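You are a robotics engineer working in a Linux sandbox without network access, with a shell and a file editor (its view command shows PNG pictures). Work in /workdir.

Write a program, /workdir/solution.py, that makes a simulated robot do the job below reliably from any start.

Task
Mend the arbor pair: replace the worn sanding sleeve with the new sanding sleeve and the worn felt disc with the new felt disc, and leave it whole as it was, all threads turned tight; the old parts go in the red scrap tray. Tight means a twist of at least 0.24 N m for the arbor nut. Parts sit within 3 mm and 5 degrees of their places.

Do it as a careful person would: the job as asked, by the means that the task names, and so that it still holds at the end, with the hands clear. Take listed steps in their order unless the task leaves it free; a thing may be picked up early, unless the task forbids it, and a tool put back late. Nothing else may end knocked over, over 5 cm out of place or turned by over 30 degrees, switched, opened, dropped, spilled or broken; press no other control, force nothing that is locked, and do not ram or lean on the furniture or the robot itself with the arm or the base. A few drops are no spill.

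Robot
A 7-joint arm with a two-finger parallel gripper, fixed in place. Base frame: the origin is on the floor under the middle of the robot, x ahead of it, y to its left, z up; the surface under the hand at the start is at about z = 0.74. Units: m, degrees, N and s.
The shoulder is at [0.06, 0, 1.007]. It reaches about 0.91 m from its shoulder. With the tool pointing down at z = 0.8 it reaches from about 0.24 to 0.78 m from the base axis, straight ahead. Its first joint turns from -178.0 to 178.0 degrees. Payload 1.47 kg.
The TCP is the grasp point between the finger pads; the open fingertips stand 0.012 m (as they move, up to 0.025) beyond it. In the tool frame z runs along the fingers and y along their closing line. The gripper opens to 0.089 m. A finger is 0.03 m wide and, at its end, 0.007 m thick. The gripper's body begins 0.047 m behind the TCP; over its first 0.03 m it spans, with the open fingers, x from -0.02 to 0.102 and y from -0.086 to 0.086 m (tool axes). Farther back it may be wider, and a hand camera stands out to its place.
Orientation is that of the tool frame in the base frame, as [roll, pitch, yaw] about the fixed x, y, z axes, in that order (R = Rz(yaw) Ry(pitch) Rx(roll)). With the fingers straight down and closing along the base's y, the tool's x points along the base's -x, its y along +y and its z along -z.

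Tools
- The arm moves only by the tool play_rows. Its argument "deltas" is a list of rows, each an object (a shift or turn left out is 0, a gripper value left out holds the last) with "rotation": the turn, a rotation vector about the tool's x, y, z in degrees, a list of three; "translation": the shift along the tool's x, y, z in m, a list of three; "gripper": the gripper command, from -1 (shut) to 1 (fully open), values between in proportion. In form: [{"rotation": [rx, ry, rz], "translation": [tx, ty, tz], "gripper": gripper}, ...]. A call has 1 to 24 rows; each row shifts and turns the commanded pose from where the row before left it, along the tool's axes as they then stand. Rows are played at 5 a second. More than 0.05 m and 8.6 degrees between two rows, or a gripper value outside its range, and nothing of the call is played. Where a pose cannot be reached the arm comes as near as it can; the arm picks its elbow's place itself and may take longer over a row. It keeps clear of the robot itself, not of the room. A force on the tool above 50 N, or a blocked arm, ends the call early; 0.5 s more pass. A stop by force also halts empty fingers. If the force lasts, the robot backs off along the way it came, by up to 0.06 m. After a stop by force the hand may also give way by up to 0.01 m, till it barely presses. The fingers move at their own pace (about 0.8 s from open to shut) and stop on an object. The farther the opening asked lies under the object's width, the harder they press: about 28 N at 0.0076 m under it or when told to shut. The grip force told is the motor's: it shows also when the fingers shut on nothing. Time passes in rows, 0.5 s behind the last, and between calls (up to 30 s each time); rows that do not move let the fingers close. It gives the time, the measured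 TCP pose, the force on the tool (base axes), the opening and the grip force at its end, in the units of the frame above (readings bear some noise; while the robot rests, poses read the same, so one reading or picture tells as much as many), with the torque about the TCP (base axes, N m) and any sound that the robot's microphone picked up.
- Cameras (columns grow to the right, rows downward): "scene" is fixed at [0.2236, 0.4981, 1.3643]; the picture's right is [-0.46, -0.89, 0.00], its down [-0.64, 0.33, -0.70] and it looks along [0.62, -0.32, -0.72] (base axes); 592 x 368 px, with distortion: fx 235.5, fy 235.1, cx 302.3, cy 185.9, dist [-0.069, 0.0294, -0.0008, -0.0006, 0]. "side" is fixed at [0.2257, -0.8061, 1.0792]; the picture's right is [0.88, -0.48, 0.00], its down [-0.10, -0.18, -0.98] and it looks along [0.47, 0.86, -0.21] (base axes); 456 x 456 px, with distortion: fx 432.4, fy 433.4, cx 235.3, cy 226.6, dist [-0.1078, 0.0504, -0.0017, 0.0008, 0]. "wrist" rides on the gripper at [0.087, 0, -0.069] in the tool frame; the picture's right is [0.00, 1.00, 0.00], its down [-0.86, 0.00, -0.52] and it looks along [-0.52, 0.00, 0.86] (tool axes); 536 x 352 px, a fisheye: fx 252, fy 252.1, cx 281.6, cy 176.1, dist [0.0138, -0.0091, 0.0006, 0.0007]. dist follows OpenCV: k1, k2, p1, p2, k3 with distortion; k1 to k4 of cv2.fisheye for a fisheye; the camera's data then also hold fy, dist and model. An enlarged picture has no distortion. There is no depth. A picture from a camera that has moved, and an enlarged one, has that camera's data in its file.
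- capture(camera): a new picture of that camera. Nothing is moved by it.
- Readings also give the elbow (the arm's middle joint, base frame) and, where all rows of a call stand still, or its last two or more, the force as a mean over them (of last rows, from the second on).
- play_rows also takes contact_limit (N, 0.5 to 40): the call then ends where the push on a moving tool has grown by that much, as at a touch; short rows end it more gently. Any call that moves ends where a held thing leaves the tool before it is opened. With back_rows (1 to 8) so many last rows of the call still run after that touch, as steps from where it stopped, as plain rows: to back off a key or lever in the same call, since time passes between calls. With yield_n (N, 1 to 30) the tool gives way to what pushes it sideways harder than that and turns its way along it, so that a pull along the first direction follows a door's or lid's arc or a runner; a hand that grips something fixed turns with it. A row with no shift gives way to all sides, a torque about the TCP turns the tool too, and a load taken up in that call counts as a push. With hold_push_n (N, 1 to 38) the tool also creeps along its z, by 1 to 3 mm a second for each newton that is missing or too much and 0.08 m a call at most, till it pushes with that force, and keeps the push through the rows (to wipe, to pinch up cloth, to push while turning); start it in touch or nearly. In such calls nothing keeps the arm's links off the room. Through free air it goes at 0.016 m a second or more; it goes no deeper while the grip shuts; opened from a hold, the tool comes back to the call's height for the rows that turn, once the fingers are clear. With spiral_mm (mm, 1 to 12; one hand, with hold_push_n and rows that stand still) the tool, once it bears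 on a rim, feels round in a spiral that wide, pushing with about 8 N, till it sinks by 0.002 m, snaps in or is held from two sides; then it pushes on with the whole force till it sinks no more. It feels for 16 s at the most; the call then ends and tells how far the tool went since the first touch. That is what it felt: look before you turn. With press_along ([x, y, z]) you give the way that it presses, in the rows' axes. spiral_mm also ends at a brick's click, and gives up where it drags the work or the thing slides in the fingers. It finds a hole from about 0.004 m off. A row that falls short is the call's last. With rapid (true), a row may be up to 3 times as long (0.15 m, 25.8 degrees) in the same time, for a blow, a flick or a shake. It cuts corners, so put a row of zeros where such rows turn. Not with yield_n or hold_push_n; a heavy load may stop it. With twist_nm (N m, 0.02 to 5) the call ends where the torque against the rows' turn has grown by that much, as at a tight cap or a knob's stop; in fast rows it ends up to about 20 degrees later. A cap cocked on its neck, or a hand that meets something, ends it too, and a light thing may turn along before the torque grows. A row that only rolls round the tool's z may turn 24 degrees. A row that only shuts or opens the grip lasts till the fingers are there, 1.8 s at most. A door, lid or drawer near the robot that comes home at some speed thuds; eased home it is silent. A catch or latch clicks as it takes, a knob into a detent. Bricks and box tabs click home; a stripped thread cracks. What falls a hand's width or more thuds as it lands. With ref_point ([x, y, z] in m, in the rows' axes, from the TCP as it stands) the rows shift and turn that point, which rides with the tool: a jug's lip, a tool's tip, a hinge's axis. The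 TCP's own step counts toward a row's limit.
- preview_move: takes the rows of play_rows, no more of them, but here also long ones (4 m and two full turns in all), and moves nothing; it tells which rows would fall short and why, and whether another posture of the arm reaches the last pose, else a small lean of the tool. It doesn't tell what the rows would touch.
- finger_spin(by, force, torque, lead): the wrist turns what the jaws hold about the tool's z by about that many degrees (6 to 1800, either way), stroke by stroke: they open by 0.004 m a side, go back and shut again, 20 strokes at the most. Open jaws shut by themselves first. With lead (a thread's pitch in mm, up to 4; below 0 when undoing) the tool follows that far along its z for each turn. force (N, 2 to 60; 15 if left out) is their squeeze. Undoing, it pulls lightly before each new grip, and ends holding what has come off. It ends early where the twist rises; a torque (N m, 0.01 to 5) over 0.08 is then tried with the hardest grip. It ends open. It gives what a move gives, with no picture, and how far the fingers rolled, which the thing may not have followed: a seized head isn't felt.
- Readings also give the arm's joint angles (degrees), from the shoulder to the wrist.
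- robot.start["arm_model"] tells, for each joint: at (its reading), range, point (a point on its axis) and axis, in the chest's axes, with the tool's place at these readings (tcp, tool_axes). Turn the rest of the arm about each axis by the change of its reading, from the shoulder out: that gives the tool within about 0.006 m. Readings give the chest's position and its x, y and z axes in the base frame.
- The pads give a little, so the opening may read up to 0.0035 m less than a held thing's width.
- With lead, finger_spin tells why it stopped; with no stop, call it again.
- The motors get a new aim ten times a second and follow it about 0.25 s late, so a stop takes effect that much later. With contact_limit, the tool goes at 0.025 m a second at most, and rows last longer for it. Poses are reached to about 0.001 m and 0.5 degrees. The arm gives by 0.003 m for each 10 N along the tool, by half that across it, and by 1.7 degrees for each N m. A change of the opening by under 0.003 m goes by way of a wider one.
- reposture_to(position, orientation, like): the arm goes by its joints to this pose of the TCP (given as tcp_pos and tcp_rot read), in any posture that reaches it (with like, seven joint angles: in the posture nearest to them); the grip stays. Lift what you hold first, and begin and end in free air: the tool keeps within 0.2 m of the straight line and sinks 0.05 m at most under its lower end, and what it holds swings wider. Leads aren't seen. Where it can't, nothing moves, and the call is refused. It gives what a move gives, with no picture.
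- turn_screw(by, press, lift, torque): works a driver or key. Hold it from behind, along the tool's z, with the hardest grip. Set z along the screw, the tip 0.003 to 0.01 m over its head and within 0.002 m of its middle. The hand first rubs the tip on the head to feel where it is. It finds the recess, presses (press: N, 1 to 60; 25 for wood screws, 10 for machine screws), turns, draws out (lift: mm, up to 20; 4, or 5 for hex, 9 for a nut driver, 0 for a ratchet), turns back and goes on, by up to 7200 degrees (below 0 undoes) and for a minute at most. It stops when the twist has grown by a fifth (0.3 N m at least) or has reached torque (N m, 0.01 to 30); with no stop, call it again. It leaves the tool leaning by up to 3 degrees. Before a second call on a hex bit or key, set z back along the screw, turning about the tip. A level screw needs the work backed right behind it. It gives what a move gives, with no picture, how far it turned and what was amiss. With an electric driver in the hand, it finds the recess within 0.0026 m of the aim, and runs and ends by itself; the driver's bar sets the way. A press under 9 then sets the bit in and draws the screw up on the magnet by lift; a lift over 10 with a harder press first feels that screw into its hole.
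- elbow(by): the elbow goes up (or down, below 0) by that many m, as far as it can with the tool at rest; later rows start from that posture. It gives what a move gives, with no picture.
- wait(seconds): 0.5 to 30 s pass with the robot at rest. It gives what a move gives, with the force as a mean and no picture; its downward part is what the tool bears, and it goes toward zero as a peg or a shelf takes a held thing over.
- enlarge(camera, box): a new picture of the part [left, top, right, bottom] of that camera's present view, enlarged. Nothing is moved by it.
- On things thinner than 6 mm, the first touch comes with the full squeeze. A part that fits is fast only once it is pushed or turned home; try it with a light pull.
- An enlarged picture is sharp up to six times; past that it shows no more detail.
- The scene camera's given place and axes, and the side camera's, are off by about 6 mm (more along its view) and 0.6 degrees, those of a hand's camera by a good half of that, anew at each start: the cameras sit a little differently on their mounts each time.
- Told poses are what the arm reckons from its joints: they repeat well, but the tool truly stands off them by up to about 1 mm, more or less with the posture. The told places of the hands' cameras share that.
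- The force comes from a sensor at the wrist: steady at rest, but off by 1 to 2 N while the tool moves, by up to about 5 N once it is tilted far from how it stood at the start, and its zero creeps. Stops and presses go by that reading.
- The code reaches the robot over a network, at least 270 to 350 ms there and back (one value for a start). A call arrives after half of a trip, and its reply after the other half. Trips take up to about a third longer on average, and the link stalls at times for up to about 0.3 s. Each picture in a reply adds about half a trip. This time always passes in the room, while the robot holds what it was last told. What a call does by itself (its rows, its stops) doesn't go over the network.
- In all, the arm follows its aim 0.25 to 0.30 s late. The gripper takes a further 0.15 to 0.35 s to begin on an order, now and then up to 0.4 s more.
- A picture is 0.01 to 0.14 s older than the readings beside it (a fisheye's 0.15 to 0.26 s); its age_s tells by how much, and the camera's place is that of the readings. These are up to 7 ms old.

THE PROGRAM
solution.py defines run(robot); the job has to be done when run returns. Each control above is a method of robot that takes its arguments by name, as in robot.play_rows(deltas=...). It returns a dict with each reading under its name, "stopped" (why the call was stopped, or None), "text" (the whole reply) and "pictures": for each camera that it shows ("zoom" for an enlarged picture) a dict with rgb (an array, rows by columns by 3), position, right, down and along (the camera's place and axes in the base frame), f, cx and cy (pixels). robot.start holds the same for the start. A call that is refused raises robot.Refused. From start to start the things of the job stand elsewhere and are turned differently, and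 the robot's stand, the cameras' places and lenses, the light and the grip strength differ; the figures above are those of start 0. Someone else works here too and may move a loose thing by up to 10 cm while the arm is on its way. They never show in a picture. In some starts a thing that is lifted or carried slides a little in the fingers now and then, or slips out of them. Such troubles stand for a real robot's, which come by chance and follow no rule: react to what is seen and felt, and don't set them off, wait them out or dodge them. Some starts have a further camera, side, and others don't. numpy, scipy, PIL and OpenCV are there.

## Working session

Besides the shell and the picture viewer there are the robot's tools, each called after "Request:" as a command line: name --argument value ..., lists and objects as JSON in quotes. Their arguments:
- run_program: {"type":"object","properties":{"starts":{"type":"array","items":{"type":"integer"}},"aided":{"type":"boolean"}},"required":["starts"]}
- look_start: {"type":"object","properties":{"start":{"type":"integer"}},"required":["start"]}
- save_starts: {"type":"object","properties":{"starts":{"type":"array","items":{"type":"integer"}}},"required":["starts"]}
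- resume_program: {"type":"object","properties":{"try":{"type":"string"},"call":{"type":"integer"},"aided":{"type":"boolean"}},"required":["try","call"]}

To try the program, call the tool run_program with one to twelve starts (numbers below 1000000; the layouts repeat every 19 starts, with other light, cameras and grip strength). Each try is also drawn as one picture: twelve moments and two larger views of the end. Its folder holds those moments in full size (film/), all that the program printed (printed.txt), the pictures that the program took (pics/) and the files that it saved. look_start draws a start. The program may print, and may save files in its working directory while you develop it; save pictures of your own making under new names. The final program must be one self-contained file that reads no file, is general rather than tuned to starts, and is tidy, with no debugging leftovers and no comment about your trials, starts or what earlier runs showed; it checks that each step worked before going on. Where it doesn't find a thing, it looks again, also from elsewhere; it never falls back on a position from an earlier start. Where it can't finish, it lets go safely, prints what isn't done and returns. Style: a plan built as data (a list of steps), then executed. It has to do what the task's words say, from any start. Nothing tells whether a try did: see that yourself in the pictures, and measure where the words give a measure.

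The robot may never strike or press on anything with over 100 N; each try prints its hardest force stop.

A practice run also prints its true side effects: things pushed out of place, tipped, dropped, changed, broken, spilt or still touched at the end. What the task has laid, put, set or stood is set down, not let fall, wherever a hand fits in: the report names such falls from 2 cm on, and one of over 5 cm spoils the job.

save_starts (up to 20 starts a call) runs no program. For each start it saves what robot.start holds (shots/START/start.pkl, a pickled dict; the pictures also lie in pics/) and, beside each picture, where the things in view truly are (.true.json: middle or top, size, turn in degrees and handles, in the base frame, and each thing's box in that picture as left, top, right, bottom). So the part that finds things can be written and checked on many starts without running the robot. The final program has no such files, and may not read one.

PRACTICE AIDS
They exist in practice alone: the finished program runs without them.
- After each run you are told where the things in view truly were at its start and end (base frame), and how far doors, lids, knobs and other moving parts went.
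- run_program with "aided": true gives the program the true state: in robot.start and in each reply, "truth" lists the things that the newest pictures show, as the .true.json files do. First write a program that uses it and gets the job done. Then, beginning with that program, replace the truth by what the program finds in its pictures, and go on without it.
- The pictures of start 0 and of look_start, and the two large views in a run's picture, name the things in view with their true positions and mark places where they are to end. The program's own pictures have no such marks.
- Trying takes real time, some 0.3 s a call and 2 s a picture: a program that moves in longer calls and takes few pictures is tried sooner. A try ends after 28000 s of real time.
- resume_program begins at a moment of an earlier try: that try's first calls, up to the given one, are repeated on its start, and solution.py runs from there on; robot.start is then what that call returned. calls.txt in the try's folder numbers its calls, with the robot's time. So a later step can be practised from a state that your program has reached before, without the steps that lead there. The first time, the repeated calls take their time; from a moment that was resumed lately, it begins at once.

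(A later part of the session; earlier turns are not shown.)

Request:
run_program --starts '[5,6]' --aided true

```text
start 5: the program ran to its end; ended at 125 s after 61 calls; force stops 0; side effects: none; picture: runs/010_start5/film.png
truly, at the start (base frame, m): new sanding sleeve middle [0.447, 0.009, 0.759], turned -62.0 degrees; new felt disc middle [0.525, 0.282, 0.748], turned -93.0 degrees; waxed felt disc middle [0.56, -0.06, 0.804], turned -90.0 degrees; flange middle [0.56, 0.08, 0.81], turned -90.0 degrees; brass spacer middle [0.56, 0.08, 0.82], turned -90.0 degrees; flange middle [0.56, -0.06, 0.816], turned -90.0 degrees; brass spacer middle [0.56, -0.06, 0.79], turned -90.0 degrees; arbor nut middle [0.56, 0.08, 0.833], turned -90.0 degrees; arbor nut middle [0.56, -0.06, 0.827], turned -90.0 degrees; worn sanding sleeve middle [0.56, 0.08, 0.787], turned -90.0 degrees; worn felt disc middle [0.56, -0.06, 0.776], turned -90.0 degrees; arbor scrap top [0.463, -0.25, 0.744], turned -82.0 degrees; red scrap tray middle [0.463, -0.25, 0.76], turned -82.0 degrees
truly, at the end (base frame, m): new sanding sleeve middle [0.447, 0.009, 0.759], turned -62.0 degrees; new felt disc middle [0.525, 0.282, 0.748], turned -93.0 degrees; waxed felt disc middle [0.56, -0.06, 0.804], turned -90.0 degrees; flange middle [0.56, 0.08, 0.81], turned -96.0 degrees; brass spacer middle [0.56, 0.08, 0.82], turned -96.0 degrees; flange middle [0.56, -0.06, 0.816], turned -90.0 degrees; brass spacer middle [0.56, -0.06, 0.79], turned -90.0 degrees; arbor nut middle [0.56, 0.08, 0.833], turned -143.0 degrees; arbor nut middle [0.56, -0.06, 0.827], turned -106.0 degrees; worn sanding sleeve middle [0.56, 0.08, 0.787], turned -93.0 degrees; worn felt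 disc middle [0.56, -0.06, 0.776], turned -90.0 degrees; arbor scrap top [0.463, -0.25, 0.744], turned -82.0 degrees; leaflet middle [0.755, 0.024, 0.873], turned -91.0 degrees; red scrap tray middle [0.463, -0.25, 0.76], turned -82.0 degrees

start 6: the program ran to its end; ended at 134 s after 62 calls; force stops 0; side effects: none; picture: runs/010_start6/film.png
truly, at the start (base frame, m): new sanding sleeve middle [0.602, 0.21, 0.759], turned 13.0 degrees; new felt disc middle [0.743, 0.37, 0.748], turned -65.0 degrees; waxed felt disc middle [0.56, -0.06, 0.804], turned -90.0 degrees; flange middle [0.56, 0.08, 0.81], turned -90.0 degrees; brass spacer middle [0.56, 0.08, 0.82], turned -90.0 degrees; flange middle [0.56, -0.06, 0.816], turned -90.0 degrees; brass spacer middle [0.56, -0.06, 0.79], turned -90.0 degrees; arbor nut middle [0.56, 0.08, 0.833], turned -90.0 degrees; arbor nut middle [0.56, -0.06, 0.827], turned -90.0 degrees; worn sanding sleeve middle [0.56, 0.08, 0.787], turned -90.0 degrees; worn felt disc middle [0.56, -0.06, 0.776], turned -90.0 degrees; arbor scrap top [0.516, -0.251, 0.744], turned -89.0 degrees; red scrap tray middle [0.516, -0.251, 0.76], turned -89.0 degrees
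truly, at the end (base frame, m): new sanding sleeve middle [0.602, 0.21, 0.759], turned 13.0 degrees; new felt disc middle [0.743, 0.37, 0.748], turned -65.0 degrees; waxed felt disc middle [0.56, -0.06, 0.804], turned -90.0 degrees; flange middle [0.56, 0.08, 0.81], turned -96.0 degrees; brass spacer middle [0.56, 0.08, 0.82], turned -97.0 degrees; flange middle [0.56, -0.06, 0.816], turned -90.0 degrees; brass spacer middle [0.56, -0.06, 0.79], turned -90.0 degrees; arbor nut middle [0.56, 0.08, 0.833], turned -144.0 degrees; arbor nut middle [0.56, -0.06, 0.827], turned -106.0 degrees; worn sanding sleeve middle [0.56, 0.08, 0.787], turned -93.0 degrees; worn felt disc middle [0.56, -0.06, 0.776], turned -90.0 degrees; arbor scrap top [0.516, -0.251, 0.744], turned -89.0 degrees; leaflet middle [0.761, -0.043, 0.873], turned -94.0 degrees; red scrap tray middle [0.516, -0.251, 0.76], turned -89.0 degrees
```

```bash
cd /workdir; cat runs/010_start*/ev.txt | cut -c1-200
```

```text
0.1 hand -9.8 -13.8 nut -90.0 -90.0 T -0.01 -0.14 0.0329 28.0 ['stopped in row 3: the torque grew by the amount asked; the commanded pose is now the mea
0.15 hand -13.6 -14.6 nut -90.0 -91.0 T -0.03 -0.11 0.0329 28.3 ['stopped in row 3: the torque grew by the amount asked; the commanded pose is now the mea
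0.2 hand -14.6 -22.7 nut -91.0 -99.0 T -0.03 -0.06 0.0329 27.4 ['stopped in row 6: the torque grew by the amount asked; the commanded pose is now the mea
0.25 hand -22.6 -29.1 nut -98.0 -105.0 T 0.02 0.02 0.0329 27.3 ['stopped in row 4: the torque grew by the amount asked; the commanded pose is now the mea
0.3 hand -29.0 -48.4 nut -105.0 -123.0 T -0.07 -0.13 0.0329 28.2 ['stopped in row 11: the torque grew by the amount asked; the commanded pose is now the me
0.35 hand -48.1 -50.6 nut -123.0 -125.0 T 0.07 -0.3 0.0329 28.3 ['stopped in row 3: the torque grew by the amount asked; the commanded pose is now the mea
0.4 hand -49.8 -59.2 nut -125.0 -133.0 T -0.05 -0.17 0.0329 27.4 ['stopped in row 6: the torque grew by the amount asked; the commanded pose is now the mea
0.5 hand -58.6 -61.8 nut -133.0 -135.0 T 0.06 -0.19 0.0329 28.0 ['stopped in row 3: the torque grew by the amount asked; the commanded pose is now the mea
0.6 hand -61.6 -109.2 nut -135.0 -140.0 T 0.11 0.31 0.0339 27.9 []
0.7 hand -37.7 -85.0 nut -140.0 -142.0 T 0.13 0.23 0.0339 27.7 []
0.9 hand -13.4 -61.3 nut -142.0 -143.0 T 0.11 0.14 0.0336 28.2 []
0.45 hand -10.0 -26.9 nut -90.0 -101.0 T -0.07 -0.26 0.0329 27.9 ['stopped in row 7: the torque grew by the amount asked; the commanded pose is now the mea
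0.24 hand -26.2 -29.2 nut -101.0 -104.0 T -0.02 -0.39 0.0329 27.6 ['stopped in row 3: the torque grew by the amount asked; the commanded pose is now the mea
0.3 hand -28.5 -29.9 nut -104.0 -105.0 T 0.08 -0.34 0.0329 27.7 ['stopped in row 3: the torque grew by the amount asked; the commanded pose is now the mea
0.4 hand -29.3 -30.8 nut -105.0 -105.0 T 0.05 -0.38 0.0329 27.5 ['stopped in row 3: the torque grew by the amount asked; the commanded pose is now the mea
0.45 hand -30.1 -31.5 nut -105.0 -106.0 T -0.08 0.04 0.0329 27.5 ['stopped in row 3: the torque grew by the amount asked; the commanded pose is now the mea
0.1 hand -9.9 -13.4 nut -90.0 -90.0 T -0.01 -0.11 0.0326 27.9 ['stopped in row 3: the torque grew by the amount asked; the commanded pose is now the mea
0.15 hand -13.3 -14.3 nut -90.0 -91.0 T 0.0 -0.09 0.0326 28.2 ['stopped in row 3: the torque grew by the amount asked; the commanded pose is now the mea
0.2 hand -14.3 -21.5 nut -91.0 -98.0 T -0.04 -0.18 0.0326 28.2 ['stopped in row 5: the torque grew by the amount asked; the commanded pose is now the mea
0.25 hand -21.4 -35.1 nut -98.0 -111.0 T 0.04 -0.14 0.0326 27.2 ['stopped in row 9: the torque grew by the amount asked; the commanded pose is now the mea
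0.3 hand -34.6 -38.5 nut -111.0 -115.0 T -0.07 -0.18 0.0326 28.0 ['stopped in row 3: the torque grew by the amount asked; the commanded pose is now the mea
0.35 hand -38.2 -43.9 nut -114.0 -120.0 T -0.05 -0.04 0.0326 28.4 ['stopped in row 4: the torque grew by the amount asked; the commanded pose is now the mea
0.4 hand -43.8 -49.5 nut -120.0 -125.0 T 0.0 -0.07 0.0326 27.6 ['stopped in row 4: the torque grew by the amount asked; the commanded pose is now the mea
0.5 hand -49.4 -57.4 nut -125.0 -132.0 T -0.12 -0.16 0.0326 27.5 ['stopped in row 5: the torque grew by the amount asked; the commanded pose is now the mea
0.6 hand -56.7 -104.1 nut -131.0 -140.0 T -0.08 0.32 0.0337 28.3 []
0.7 hand -32.8 -80.1 nut -140.0 -142.0 T 0.01 0.32 0.034 27.9 []
0.9 hand -8.8 -56.3 nut -142.0 -144.0 T 0.19 0.27 0.034 27.6 []
0.45 hand -9.9 -26.0 nut -90.0 -101.0 T -0.02 -0.29 0.0326 28.2 ['stopped in row 6: the torque grew by the amount asked; the commanded pose is now the mea
0.24 hand -25.2 -26.2 nut -101.0 -101.0 T 0.17 -0.26 0.0326 27.6 ['stopped in row 2: the torque grew by the amount asked; the commanded pose is now the mea
0.3 hand -25.5 -26.8 nut -101.0 -102.0 T -0.18 -0.28 0.0326 28.1 ['stopped in row 2: the torque grew by the amount asked; the commanded pose is now the mea
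0.4 hand -26.1 -27.7 nut -102.0 -103.0 T -0.03 -0.33 0.0326 28.0 ['stopped in row 3: the torque grew by the amount asked; the commanded pose is now the mea
0.45 hand -27.1 -98.4 nut -103.0 -106.0 T 0.12 0.35 0.0337 28.3 []
```

```bash
cd /workdir; python3 -c "
import pickle,numpy as np,cv2
ims=[]
a=cv2.imread('runs/004_start0/pics/090_zoom.png'); a=cv2.convertScaleAbs(a,alpha=2.0)
ims.append(cv2.resize(a[280:400,290:410],(400,400),interpolation=cv2.INTER_CUBIC))
a=cv2.imread('runs/006_start0/pics/203_zoom.png'); a=cv2.convertScaleAbs(a,alpha=2.0)
ims.append(cv2.resize(a[110:340,125:355],(400,400),interpolation=cv2.INTER_CUBIC))
for s in (1,3,5):
    L=pickle.load(open(f'runs/007_start{s}/log.pkl','rb'))['log']
    C=[e for e in L if e['tag']=='cal']
    for k in ((1,5) if s!=5 else (3,5)): ims.append(cv2.resize(C[k]['pic']['rgb'][...,::-1],(400,400),interpolation=cv2.INTER_AREA))
    print(s,[np.median(e['pic']['rgb'][60:200,150:400].reshape(-1,3),0) for e in L if e['tag']!='cal'])
cv2.imwrite('dev/m.png',np.vstack([np.hstack(ims[:4]),np.hstack(ims[4:])]))
"
```

```text
1 [array([125., 128., 135.]), array([126., 130., 137.]), array([132., 133., 140.]), array([121., 126., 139.]), array([118., 122., 129.]), array([114.,  77.,  77.])]
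3 [array([143., 142., 141.]), array([145., 145., 144.]), array([142., 142., 141.]), array([163., 160., 158.]), array([130., 130., 128.]), array([137.,  92.,  87.])]
5 [array([140., 138., 128.]), array([147., 143., 134.]), array([144., 138., 129.]), array([135., 137., 137.]), array([133., 131., 121.]), array([146.,  94.,  83.])]
```

View /workdir/dev/m.png

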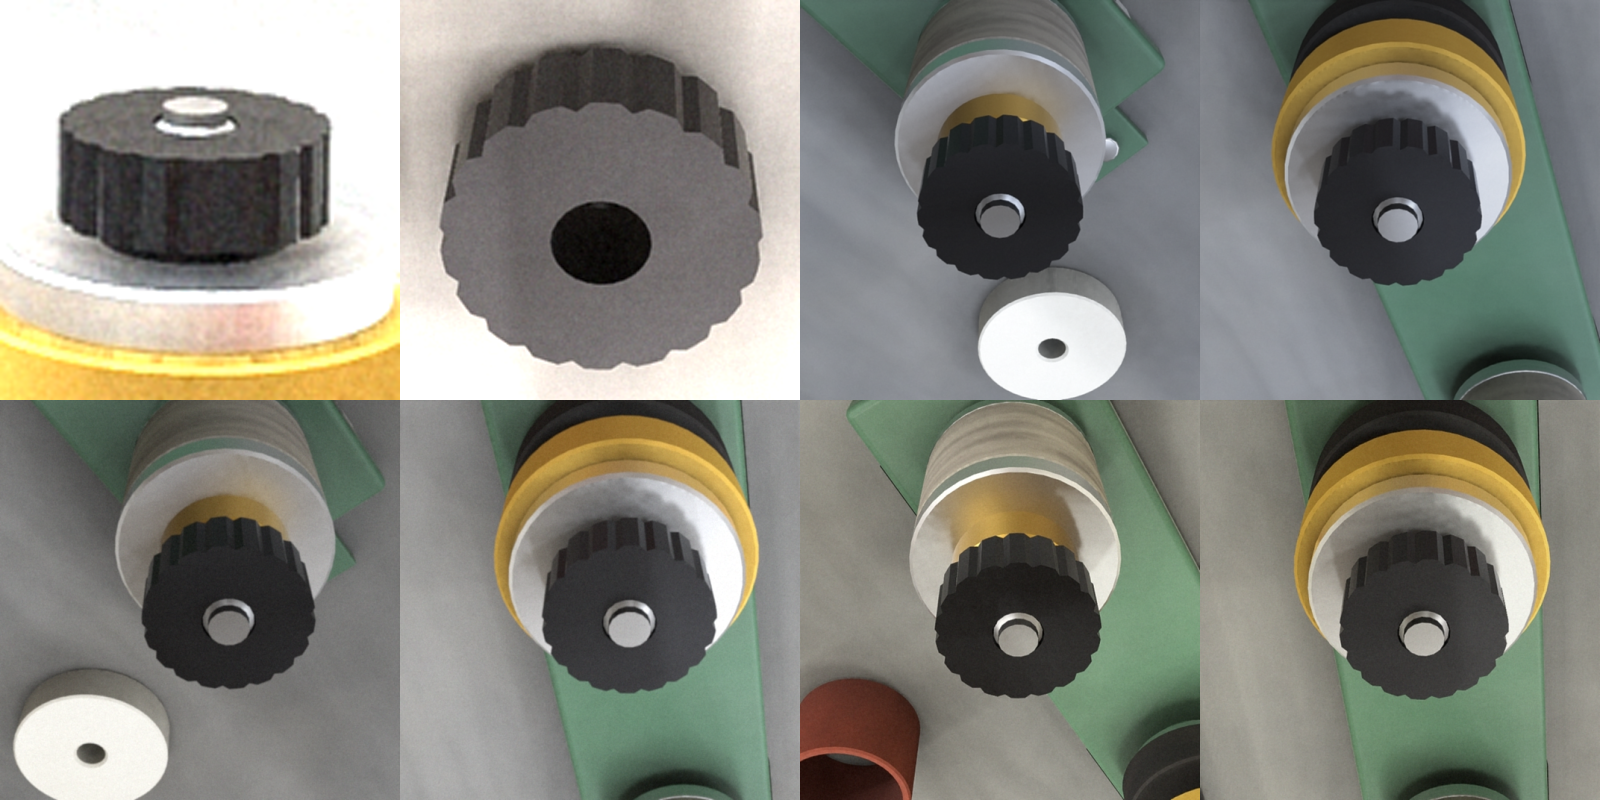

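```bash
cd /workdir; ls; ls dev runs; cat dev/lib0.py; cat solution.py | head -150
```

```text
dev
pics
runs
shots
solution.py
start0
dev:
all_scene0.png
all_scene1.png
all_wrist0.png
all_wrist1.png
lib0.py
m.png
mont.py

runs:
002_start0
003_start0
004_start0
005_start0
006_start0
007_start1
007_start15
007_start3
007_start5
008_start10
008_start11
008_start13
008_start16
008_start28
008_start29
008_start8
008_start9
009_start5
010_start5
010_start6
import numpy as np, pickle, json
from scipy.spatial.transform import Rotation as Rot

def R_of(rpy): return Rot.from_euler('xyz', rpy, degrees=True).as_matrix()
def down(yaw, pitch=0):
    return (Rot.from_euler('z', yaw, degrees=True) * Rot.from_euler('y', -pitch, degrees=True)).as_matrix() @ np.diag([-1., 1, -1])

class Arm:
    def __init__(s, robot):
        s.r = robot; s.last = robot.start
        s.p = np.array(s.last['tcp_pos']); s.R = R_of(s.last['tcp_rot'])
    def rows(s, p, R, step=0.045, turn=8):
        rv = Rot.from_matrix(s.R.T @ R).as_rotvec()
        n = int(max(1, np.ceil(np.linalg.norm(p - s.p) / step), np.ceil(np.degrees(np.linalg.norm(rv)) / turn)))
        out = []; Rc = s.R
        for i in range(n):
            out.append({'translation': list(map(float, Rc.T @ (p - s.p) / n)), 'rotation': list(map(float, np.degrees(rv) / n))})
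            Rc = Rc @ Rot.from_rotvec(rv / n).as_matrix()
        return out
    def go(s, p, R=None, step=0.045, **kw):
        p = np.array(p, float); R = s.R if R is None else R
        rows = s.rows(p, R, step)
        for i in range(0, len(rows), 24):
            s.last = s.r.play_rows(deltas=rows[i:i+24], **kw)
        s.p, s.R = p, R
        return s.last
    def sync(s):
        s.p = np.array(s.last['tcp_pos']); s.R = R_of(s.last['tcp_rot'])
    def grip(s, g):
        s.last = s.r.play_rows(deltas=[{'gripper': g}]); return s.last
    def fine(s, p, R=None, n=3):
        p = np.array(p, float); R = s.R if R is None else R
        for i in range(n):
            s.sync(); s.go(p, R)
            e = np.array(s.last['tcp_pos']) - p
            er = np.degrees(Rot.from_matrix(R.T @ R_of(s.last['tcp_rot'])).as_rotvec())
            print('  fine', i, np.round(e*1000, 1), np.round(er, 2))
        return s.last
def show(tag, r):
    print(tag, 't', r['time'], r['tcp_pos'], r['tcp_rot'], 'F', r['wrist_force'], 'T', r['torque'], 'w', r['grip_width'], r['finger_force'], r['stopped'])
def truth(robot, cam='scene', names=None):
    r = robot.capture(camera=cam)
    t = r['truth']; t = t['things'] if isinstance(t, dict) else t
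    for x in t:
        if names is None or any(n in x['name'] for n in names): print('   T', x['name'], x.get('centre'), x.get('yaw'), x.get('tilt'), x.get('foot_top_z'), x['size'])
    return t

def tip(w): return np.interp(w, [0, .029, .036, .05, .058, .0666, .0887], [.0245, .0251, .0246, .0231, .0216, .0195, .0123])
def gcmd(w): return float(np.clip(w / 0.0887 * 2 - 1, -1, 1))
def zoom_at(robot, a, p, half):
    c = robot.start['pictures']['wrist'] if 'wrist' in robot.start['pictures'] else None
    R = R_of(a.last['tcp_rot']); t = np.array(a.last['tcp_pos'])
    q = R.T @ (np.array(p) - t) - [0.087, 0, -0.069]
    v = np.array([q[1], q @ [-0.856, 0, -0.517], q @ [-0.517, 0, 0.856]])
    th = np.arctan2(np.hypot(v[0], v[1]), v[2]); u = v[:2] / np.hypot(v[0], v[1]) * th * 252 + [281.6, 176.1]
    h = half / np.linalg.norm(v) * 252
    return robot.enlarge(camera="wrist", box=[max(0,int(u[0]-h)), max(0,int(u[1]-h)), min(536,int(u[0]+h)), min(352,int(u[1]+h))])
import numpy as np, pickle, json
from scipy.spatial.transform import Rotation as Rot

def R_of(rpy): return Rot.from_euler('xyz', rpy, degrees=True).as_matrix()
def down(yaw, pitch=0):
    return (Rot.from_euler('z', yaw, degrees=True) * Rot.from_euler('y', -pitch, degrees=True)).as_matrix() @ np.diag([-1., 1, -1])

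class Arm:
    def __init__(s, robot):
        s.r = robot; s.last = robot.start
        s.p = np.array(s.last['tcp_pos']); s.R = R_of(s.last['tcp_rot'])
    def rows(s, p, R, step=0.045, turn=8):
        rv = Rot.from_matrix(s.R.T @ R).as_rotvec()
        n = int(max(1, np.ceil(np.linalg.norm(p - s.p) / step), np.ceil(np.degrees(np.linalg.norm(rv)) / turn)))
        out = []; Rc = s.R
        for i in range(n):
            out.append({'translation': list(map(float, Rc.T @ (p - s.p) / n)), 'rotation': list(map(float, np.degrees(rv) / n))})
            Rc = Rc @ Rot.from_rotvec(rv / n).as_matrix()
        return out
    def go(s, p, R=None, step=0.045, **kw):
        p = np.array(p, float); R = s.R if R is None else R
        rows = s.rows(p, R, step)
        for i in range(0, len(rows), 24):
            s.last = s.r.play_rows(deltas=rows[i:i+24], **kw)
        s.p, s.R = p, R
        return s.last
    def sync(s):
        s.p = np.array(s.last['tcp_pos']); s.R = R_of(s.last['tcp_rot'])
    def grip(s, g):
        s.last = s.r.play_rows(deltas=[{'gripper': g}]); return s.last
    def fine(s, p, R=None, n=3):
        p = np.array(p, float); R = s.R if R is None else R
        for i in range(n):
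            s.sync(); s.go(p, R)
            e = np.array(s.last['tcp_pos']) - p
            er = np.degrees(Rot.from_matrix(R.T @ R_of(s.last['tcp_rot'])).as_rotvec())
            print('  fine', i, np.round(e*1000, 1), np.round(er, 2))
        return s.last
def show(tag, r):
    print(tag, 't', r['time'], r['tcp_pos'], r['tcp_rot'], 'F', r['wrist_force'], 'T', r['torque'], 'w', r['grip_width'], r['finger_force'], r['stopped'])
def truth(robot, cam='scene', names=None):
    r = robot.capture(camera=cam)
    t = r['truth']; t = t['things'] if isinstance(t, dict) else t
    for x in t:
        if names is None or any(n in x['name'] for n in names): print('   T', x['name'], x.get('centre'), x.get('yaw'), x.get('tilt'), x.get('foot_top_z'), x['size'])
    return t

def tip(w): return np.interp(w, [0, .029, .036, .05, .058, .0666, .0887], [.0245, .0251, .0246, .0231, .0216, .0195, .0123])
def gcmd(w): return float(np.clip(w / 0.0887 * 2 - 1, -1, 1))
def zoom_at(robot, a, p, half):
    c = robot.start['pictures']['wrist'] if 'wrist' in robot.start['pictures'] else None
    R = R_of(a.last['tcp_rot']); t = np.array(a.last['tcp_pos'])
    q = R.T @ (np.array(p) - t) - [0.087, 0, -0.069]
    v = np.array([q[1], q @ [-0.856, 0, -0.517], q @ [-0.517, 0, 0.856]])
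    th = np.arctan2(np.hypot(v[0], v[1]), v[2]); u = v[:2] / np.hypot(v[0], v[1]) * th * 252 + [281.6, 176.1]
    h = half / np.linalg.norm(v) * 252
    return robot.enlarge(camera="wrist", box=[max(0,int(u[0]-h)), max(0,int(u[1]-h)), min(536,int(u[0]+h)), min(352,int(u[1]+h))])

def run(robot):
    a = Arm(robot); out = open('ev.txt', 'w')
    def P(*x): print(*x, file=out, flush=True)
    def things():
        t = a.last['truth']; return t['things'] if isinstance(t, dict) else t
    def near(name, xy): return min([x for x in things() if x['name'] == name], key=lambda x: np.hypot(*(np.array(x['centre'][:2]) - xy)))
    def extra(r): return r['text'].split('chest axes')[1].split('\n', 1)[1:] 
    S = np.array([0.56, 0.08]); B = np.array([0.56, -0.06])
    a.last = robot.reposture_to(position=[0.48, 0, 1.0], orientation=[180, 0, -90], like=[0, -10, 0, 110, 0, 80, 90]); a.last = robot.wait(seconds=0.5); a.sync()
    robot.capture(camera='wrist')
    def roll(deg, n, lead=0.0015, **kw):
        a.last = robot.play_rows(deltas=[{'rotation': [0, 0, deg / n], 'translation': [0, 0, lead * deg / n / 360]}] * n, **kw); return a.last
    for xy, z in ((S, 0.853), (B, 0.847)):
        a.go([*xy, 0.9], down(170)); a.grip(gcmd(0.05)); a.sync(); a.go([*xy, z], down(170), step=0.01)
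        for thr in ((0.1, 0.15, 0.2, 0.25, 0.3, 0.35, 0.4, 0.5, 0.6, 0.7, 0.9) if xy is S else (0.45, 0.24, 0.3, 0.4, 0.45)):
            a.grip(-1); r0 = a.last; n0 = near('arbor nut', xy)['yaw']
            r = roll(48, 24, 0, twist_nm=thr) if xy is S else roll(72, 24, 0, twist_nm=thr)
            P(thr, 'hand', r0['tcp_rot'][2], r['tcp_rot'][2], 'nut', n0, near('arbor nut', xy)['yaw'], 'T', r0['torque'][2], r['torque'][2], r['grip_width'], r['finger_force'], str(extra(r))[:90])
            a.grip(gcmd(0.046))
            if (a.last['tcp_rot'][2] + 180) % 360 < 100: roll(-72, 3, 0)
        a.sync(); a.go([*xy, 0.9])
```

```bash
cd /workdir; cat shots/0/pics/000_wrist.true.json | head -120; ls runs/007_start1 runs/007_start1/pics runs/006_start0/pics
```

```text
{"time_s": 0.0, "things": [{"name": "new sanding sleeve", "centre": [0.598, 0.095, 0.759], "size": [0.05, 0.05, 0.038], "yaw": -89.0, "tilt": 0, "foot_top_z": [0.74, 0.778], "box": [308, 182, 337, 214]}, {"name": "new felt disc", "centre": [0.779, 0.243, 0.748], "size": [0.058, 0.058, 0.016], "yaw": 67.0, "tilt": 0, "foot_top_z": [0.74, 0.756]}, {"name": "waxed felt disc", "centre": [0.71, -0.06, 0.804], "size": [0.058, 0.058, 0.016], "yaw": -90.0, "tilt": 0, "foot_top_z": [0.796, 0.812], "box": [231, 241, 259, 261]}, {"name": "flange", "centre": [0.71, 0.08, 0.81], "size": [0.05, 0.05, 0.008], "yaw": -90.0, "tilt": 0, "foot_top_z": [0.806, 0.814], "box": [300, 247, 325, 264]}, {"name": "brass spacer", "centre": [0.71, 0.08, 0.82], "size": [0.03, 0.03, 0.012], "yaw": -90.0, "tilt": 0, "foot_top_z": [0.814, 0.826], "box": [305, 253, 320, 261]}, {"name": "flange", "centre": [0.71, -0.06, 0.816], "size": [0.05, 0.05, 0.008], "yaw": -90.0, "tilt": 0, "foot_top_z": [0.812, 0.82], "box": [232, 248, 257, 265]}, {"name":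 "brass spacer", "centre": [0.71, -0.06, 0.79], "size": [0.03, 0.03, 0.012], "yaw": -90.0, "tilt": 0, "foot_top_z": [0.784, 0.796]}, {"name": "arbor nut", "centre": [0.71, 0.08, 0.833], "size": [0.034, 0.034, 0.015], "yaw": -90.0, "tilt": 0, "foot_top_z": [0.826, 0.841], "box": [305, 257, 322, 273]}, {"name": "arbor nut", "centre": [0.71, -0.06, 0.827], "size": [0.034, 0.034, 0.015], "yaw": -90.0, "tilt": 0, "foot_top_z": [0.82, 0.835], "box": [235, 255, 252, 270]}, {"name": "worn sanding sleeve", "centre": [0.71, 0.08, 0.787], "size": [0.05, 0.05, 0.038], "yaw": -90.0, "tilt": 0, "foot_top_z": [0.768, 0.806], "box": [299, 234, 324, 253]}, {"name": "worn felt disc", "centre": [0.71, -0.06, 0.776], "size": [0.058, 0.058, 0.016], "yaw": -90.0, "tilt": 0, "foot_top_z": [0.768, 0.784], "box": [232, 231, 260, 250]}, {"name": "arbor scrap", "top": [0.693, -0.288, 0.744], "size": [0.164, 0.114], "yaw": -98.0}]}runs/006_start0/pics:
000_scene.json
000_scene.png
000_side.json
000_side.png
000_wrist.json
000_wrist.png
008_zoom.json
008_zoom.png
078_scene.json
078_scene.png
084_zoom.json
084_zoom.png
096_zoom.json
096_zoom.png
100_zoom.json
100_zoom.png
112_zoom.json
112_zoom.png
117_zoom.json
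117_zoom.png
128_zoom.json
128_zoom.png
133_zoom.json
133_zoom.png
134_zoom.json
134_zoom.png
144_zoom.json
144_zoom.png
145_zoom.json
145_zoom.png
150_zoom.json
150_zoom.png
155_zoom.json
155_zoom.png
159_zoom.json
159_zoom.png
168_zoom.json
168_zoom.png
172_zoom.json
172_zoom.png
177_zoom.json
177_zoom.png
186_zoom.json
186_zoom.png
190_zoom.json
190_zoom.png
195_zoom.json
195_zoom.png
203_zoom.json
203_zoom.png
208_zoom.json
208_zoom.png
214_zoom.json
214_zoom.png
217_scene.json
217_scene.png
218_zoom.json
218_zoom.png
220_scene.json
220_scene.png
225_scene.json
225_scene.png
239_scene.json
239_scene.png
253_scene.json
253_scene.png
271_scene.json
271_scene.png
274_zoom.json
274_zoom.png
275_scene.json
275_scene.png

runs/007_start1:
calls.txt
film
film.png
log.pkl
pics
printed.txt
solution.py

runs/007_start1/pics:
000_scene.json
000_scene.png
000_side.json
000_side.png
000_wrist.json
000_wrist.png
005_wrist.json
005_wrist.png
009_wrist.json
009_wrist.png
013_wrist.json
013_wrist.png
016_wrist.json
016_wrist.png
025_wrist.json
025_wrist.png
029_zoom.json
029_zoom.png
033_zoom.json
033_zoom.png
036_zoom.json
036_zoom.png
040_zoom.json
040_zoom.png
045_zoom.json
045_zoom.png
048_zoom.json
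048_zoom.png
058_wrist.json
058_wrist.png
```

```bash
cd /workdir; cat dev/mont.py; cat runs/007_start1/solution.py | sed -n '/^def run/,$p'; cat runs/006_start0/solution.py | sed -n '/^def run/,$p'; python3 dev/mont.py dev/m.png 6 268 runs/006_start0/pics/*zoom.png
```

```text
import sys,cv2,numpy as np
out=sys.argv[1]; cols=int(sys.argv[2]); size=int(sys.argv[3]); fs=sys.argv[4:]
ims=[]
for f in fs:
    i=cv2.imread(f); s=size/i.shape[1]
    i=cv2.resize(i,None,fx=s,fy=s,interpolation=cv2.INTER_CUBIC if s>1 else cv2.INTER_AREA)
    cv2.putText(i,f.split('/')[-1][:-4],(4,14),0,0.45,(0,255,255),1); ims.append(i)
rows=[]
for k in range(0,len(ims),cols):
    sub=ims[k:k+cols]; h=max(i.shape[0] for i in sub)
    row=np.zeros((h,size*cols,3),np.uint8)
    for j,i in enumerate(sub): row[:i.shape[0],j*size:j*size+i.shape[1]]=i[:,:size]
    rows.append(row)
cv2.imwrite(out,np.vstack(rows))
def run(robot):
    a = Arm(robot)
    T = {}
    def note(r):
        t = r['truth']; t = t['things'] if isinstance(t, dict) else t
        for x in t: T[x['name'] + (str(round(x['centre'][2], 3)) if x['name'] in ('arbor nut', 'flange', 'brass spacer') else '')] = x
        return t
    note(robot.start)
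    log = []
    def keep(tag, r):
        for k, p in r['pictures'].items(): log.append(dict(tag=tag, pic=p, truth=note(r), reading={k: v for k, v in a.last.items() if k not in ('pictures', 'truth', 'text')}))
    S = np.array(T['arbor nut0.833']['centre'][:2]); B = np.array(T['arbor nut0.827']['centre'][:2])
    sh = np.array([0.06, 0])
    def az(p): return np.degrees(np.arctan2(*(np.array(p[:2]) - sh)[::-1]))
    def polar(r, t): return sh + r * np.array([np.cos(np.radians(t)), np.sin(np.radians(t))])
    def still(): a.last = robot.play_rows(deltas=[{}, {}])
    t0 = az(a.p)
    p = [*polar(0.42, t0), 1.15]
    a.last = robot.reposture_to(position=p, orientation=[180, 0, float((t0 + 90 + 360) % 360 - 180)], like=[t0, -10, 0, 110, 0, 80, 90]); a.sync()
    cur = t0
    for t in ([-85, -55, -25, 5] if t0 < -40 else [5, -25, -55, -85]):
        for u in np.linspace(cur, t, int(abs(t - cur) // 40) + 2)[1:]: a.go([*polar(0.48, u), 1.15], down(u + 90))
        cur = t; still(); keep('survey', robot.capture(camera='wrist'))
    for u in np.linspace(cur, az(S), int(abs(az(S) - cur) // 40) + 2)[1:]: a.go([*polar(0.48, u), 1.12], down(u + 90))
    a.go([*polar(0.48, az(S)), 0.98])
    a.go([*S, 0.98]); still(); keep('near', robot.capture(camera='wrist'))
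    for xy, top, views in [(S, 0.842, [(90, 0.11), (50, 0.05), (140, 0.05), (230, 0.05), (140, 0.09)]), (B, 0.836, [(90, 0.06)])]:
        for rel, h in views:
            a.go([*xy, top + h], down(az(xy) + rel)); still(); keep('cal', zoom_at(robot, a, [*xy, top - 0.01], 0.04))
    a.grip(-1); a.go([*B, 0.87]); a.go([*B, 0.855], step=0.002, contact_limit=2); show('touch', a.last); a.sync()
    a.go([*B, 0.95]); a.grip(1)
    c = np.array(T['arbor scrap']['top'][:2]); a.go([*c, 0.93], down(az(c) + 90)); still(); keep('tray', robot.capture(camera='wrist'))
    pickle.dump(dict(log=log, T=T), open('log.pkl', 'wb'))
def run(robot):
    a = Arm(robot)
    r = robot.reposture_to(position=[0.5, 0.0, 1.0], orientation=[180, 0, -90], like=[0, -10, 0, 110, 0, 80, 90])
    a.last = r; a.sync()
    R = down(90)
    S = np.array([0.71, 0.08]); B = np.array([0.71, -0.06])
    D = dict(nut=(0.034, 0.015), spacer=(0.03, 0.012), flange=(0.05, 0.008), sleeve=(0.05, 0.038), disc=(0.058, 0.016))
    def gz(kind): return (0.0015 if kind != 'sleeve' else 0.02) + tip(D[kind][0]) + (0.002 if kind == 'disc' else 0)
    def side(): robot.enlarge(camera='side', box=[200, 200, 290, 290])
    def pick(kind, xy, z0, R=R):
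        d, h = D[kind]
        a.go([*a.p[:2], 0.9]); a.go([*xy, 0.9], R); a.grip(gcmd(d + 0.016)); a.go([*xy, z0 + h + 0.055])
        zoom_at(robot, a, [*xy, z0 + h], 0.045)
        a.go([*xy, z0 + gz(kind)]); show('at ' + kind, a.last); a.grip(-1); show('grip', a.last)
    def lift(kind):
        a.go([*a.p[:2], 0.9], step=0.01); show('lifted', a.last)
        zoom_at(robot, a, a.p - [0, 0, 0.015], 0.045)
    def put(kind, xy, z0):
        a.go([*xy, 0.9], R); a.go([*xy, z0 + gz(kind) + 0.006]); a.go([*xy, z0 + gz(kind) - 0.004], step=0.002, contact_limit=3); show('put', a.last)
        a.p[2] = a.last['tcp_pos'][2]
        a.grip(gcmd(D[kind][0] + 0.014)); a.go([*xy, 0.9])
    def thread(kind, xy, z0, top, R=R):
        a.go([*xy, 0.9], R); a.fine([*xy, top + 0.008 + gz(kind)], R, 2)
        zoom_at(robot, a, a.p - [0, 0, 0.02], 0.05)
        a.go([*xy, z0 + gz(kind) - 0.004], step=0.004, contact_limit=5); show('thread ' + kind, a.last); print('   left', a.last['tcp_pos'][2] - z0 - gz(kind))
        a.p[2] = a.last['tcp_pos'][2]
        if kind != 'nut':
            a.grip(gcmd(D[kind][0] + 0.014)); a.go([*xy, 0.9])
    def roll(deg, n, lead=0.0015, **kw):
        a.last = robot.play_rows(deltas=[{'rotation': [0, 0, deg / n], 'translation': [0, 0, lead * deg / n / 360]}] * n, **kw); return a.last
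    def unscrew(xy, z0):
        pick('nut', xy, z0, down(60)); print(a.last['joint angles'])
        for i in range(8): show('  brk', roll(-2, 1))
        roll(-224, 10); show('stroke', a.last); print(a.last['joint angles'])
        for i in range(10):
            a.grip(gcmd(0.044)); roll(240, 10, 0); a.grip(-1); show('  grip', a.last); roll(-240, 10); show('stroke', a.last)
        truth(robot, names=['nut'])
        a.sync(); a.go(a.p + [0,0,0.004], step=0.002, contact_limit=5); show('pull', a.last)
        a.go(a.p + [0,0,0.03], step=0.01); roll(216, 9, 0); a.sync()
        lift('nut')
    def screw(xy, z0, top):
        a.go([*xy, 0.9], R); roll(-216, 9, 0); a.sync(); R2 = down(90+216)
        thread('nut', xy, z0, top, R2); truth(robot, names=['nut']); side()
        roll(240, 10, hold_push_n=3); show('first', a.last); truth(robot, names=['nut'])
        for i in range(12):
            a.grip(gcmd(0.044)); roll(-240, 10, 0); a.grip(gcmd(0.030)); show('  grip', a.last); roll(240, 10, twist_nm=0.1); show('stroke', a.last)
            if i % 3 == 0: truth(robot, names=['nut'])
            if a.last['stopped']: break
        a.grip(-1)
        for i in range(20):
            show('  tight', roll(2, 1))
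            if abs(a.last['torque'][2]) > 0.4: break
        truth(robot, names=['nut'])
        a.grip(gcmd(0.05)); a.sync(); a.go([*xy, 0.9])
    P = [np.array([0.58, -0.03]), np.array([0.58, -0.11]), np.array([0.5, -0.03]), np.array([0.5, -0.11]), np.array([0.5, 0.06])]
    unscrew(S, 0.826); put('nut', P[0], 0.74)
    pick('spacer', S, 0.814); lift('spacer'); put('spacer', P[1], 0.74)
    pick('flange', S, 0.806); lift('flange'); put('flange', P[2], 0.74)
    pick('sleeve', S, 0.768); lift('sleeve'); side(); put('sleeve', [0.687, -0.328], 0.744)
    a.go([*S, 0.9]); a.go([*S, 0.88]); zoom_at(robot, a, [*S, 0.81], 0.045); side()
    pick('sleeve', [0.598, 0.095], 0.74); lift('sleeve'); thread('sleeve', S, 0.768, 0.806)
    pick('flange', P[2], 0.74); lift('flange'); thread('flange', S, 0.806, 0.842)
    pick('spacer', P[1], 0.74); lift('spacer'); thread('spacer', S, 0.814, 0.842)
    pick('nut', P[0], 0.74); lift('nut'); screw(S, 0.826, 0.842)
    side(); truth(robot)
    print('END\n' * 400)
```

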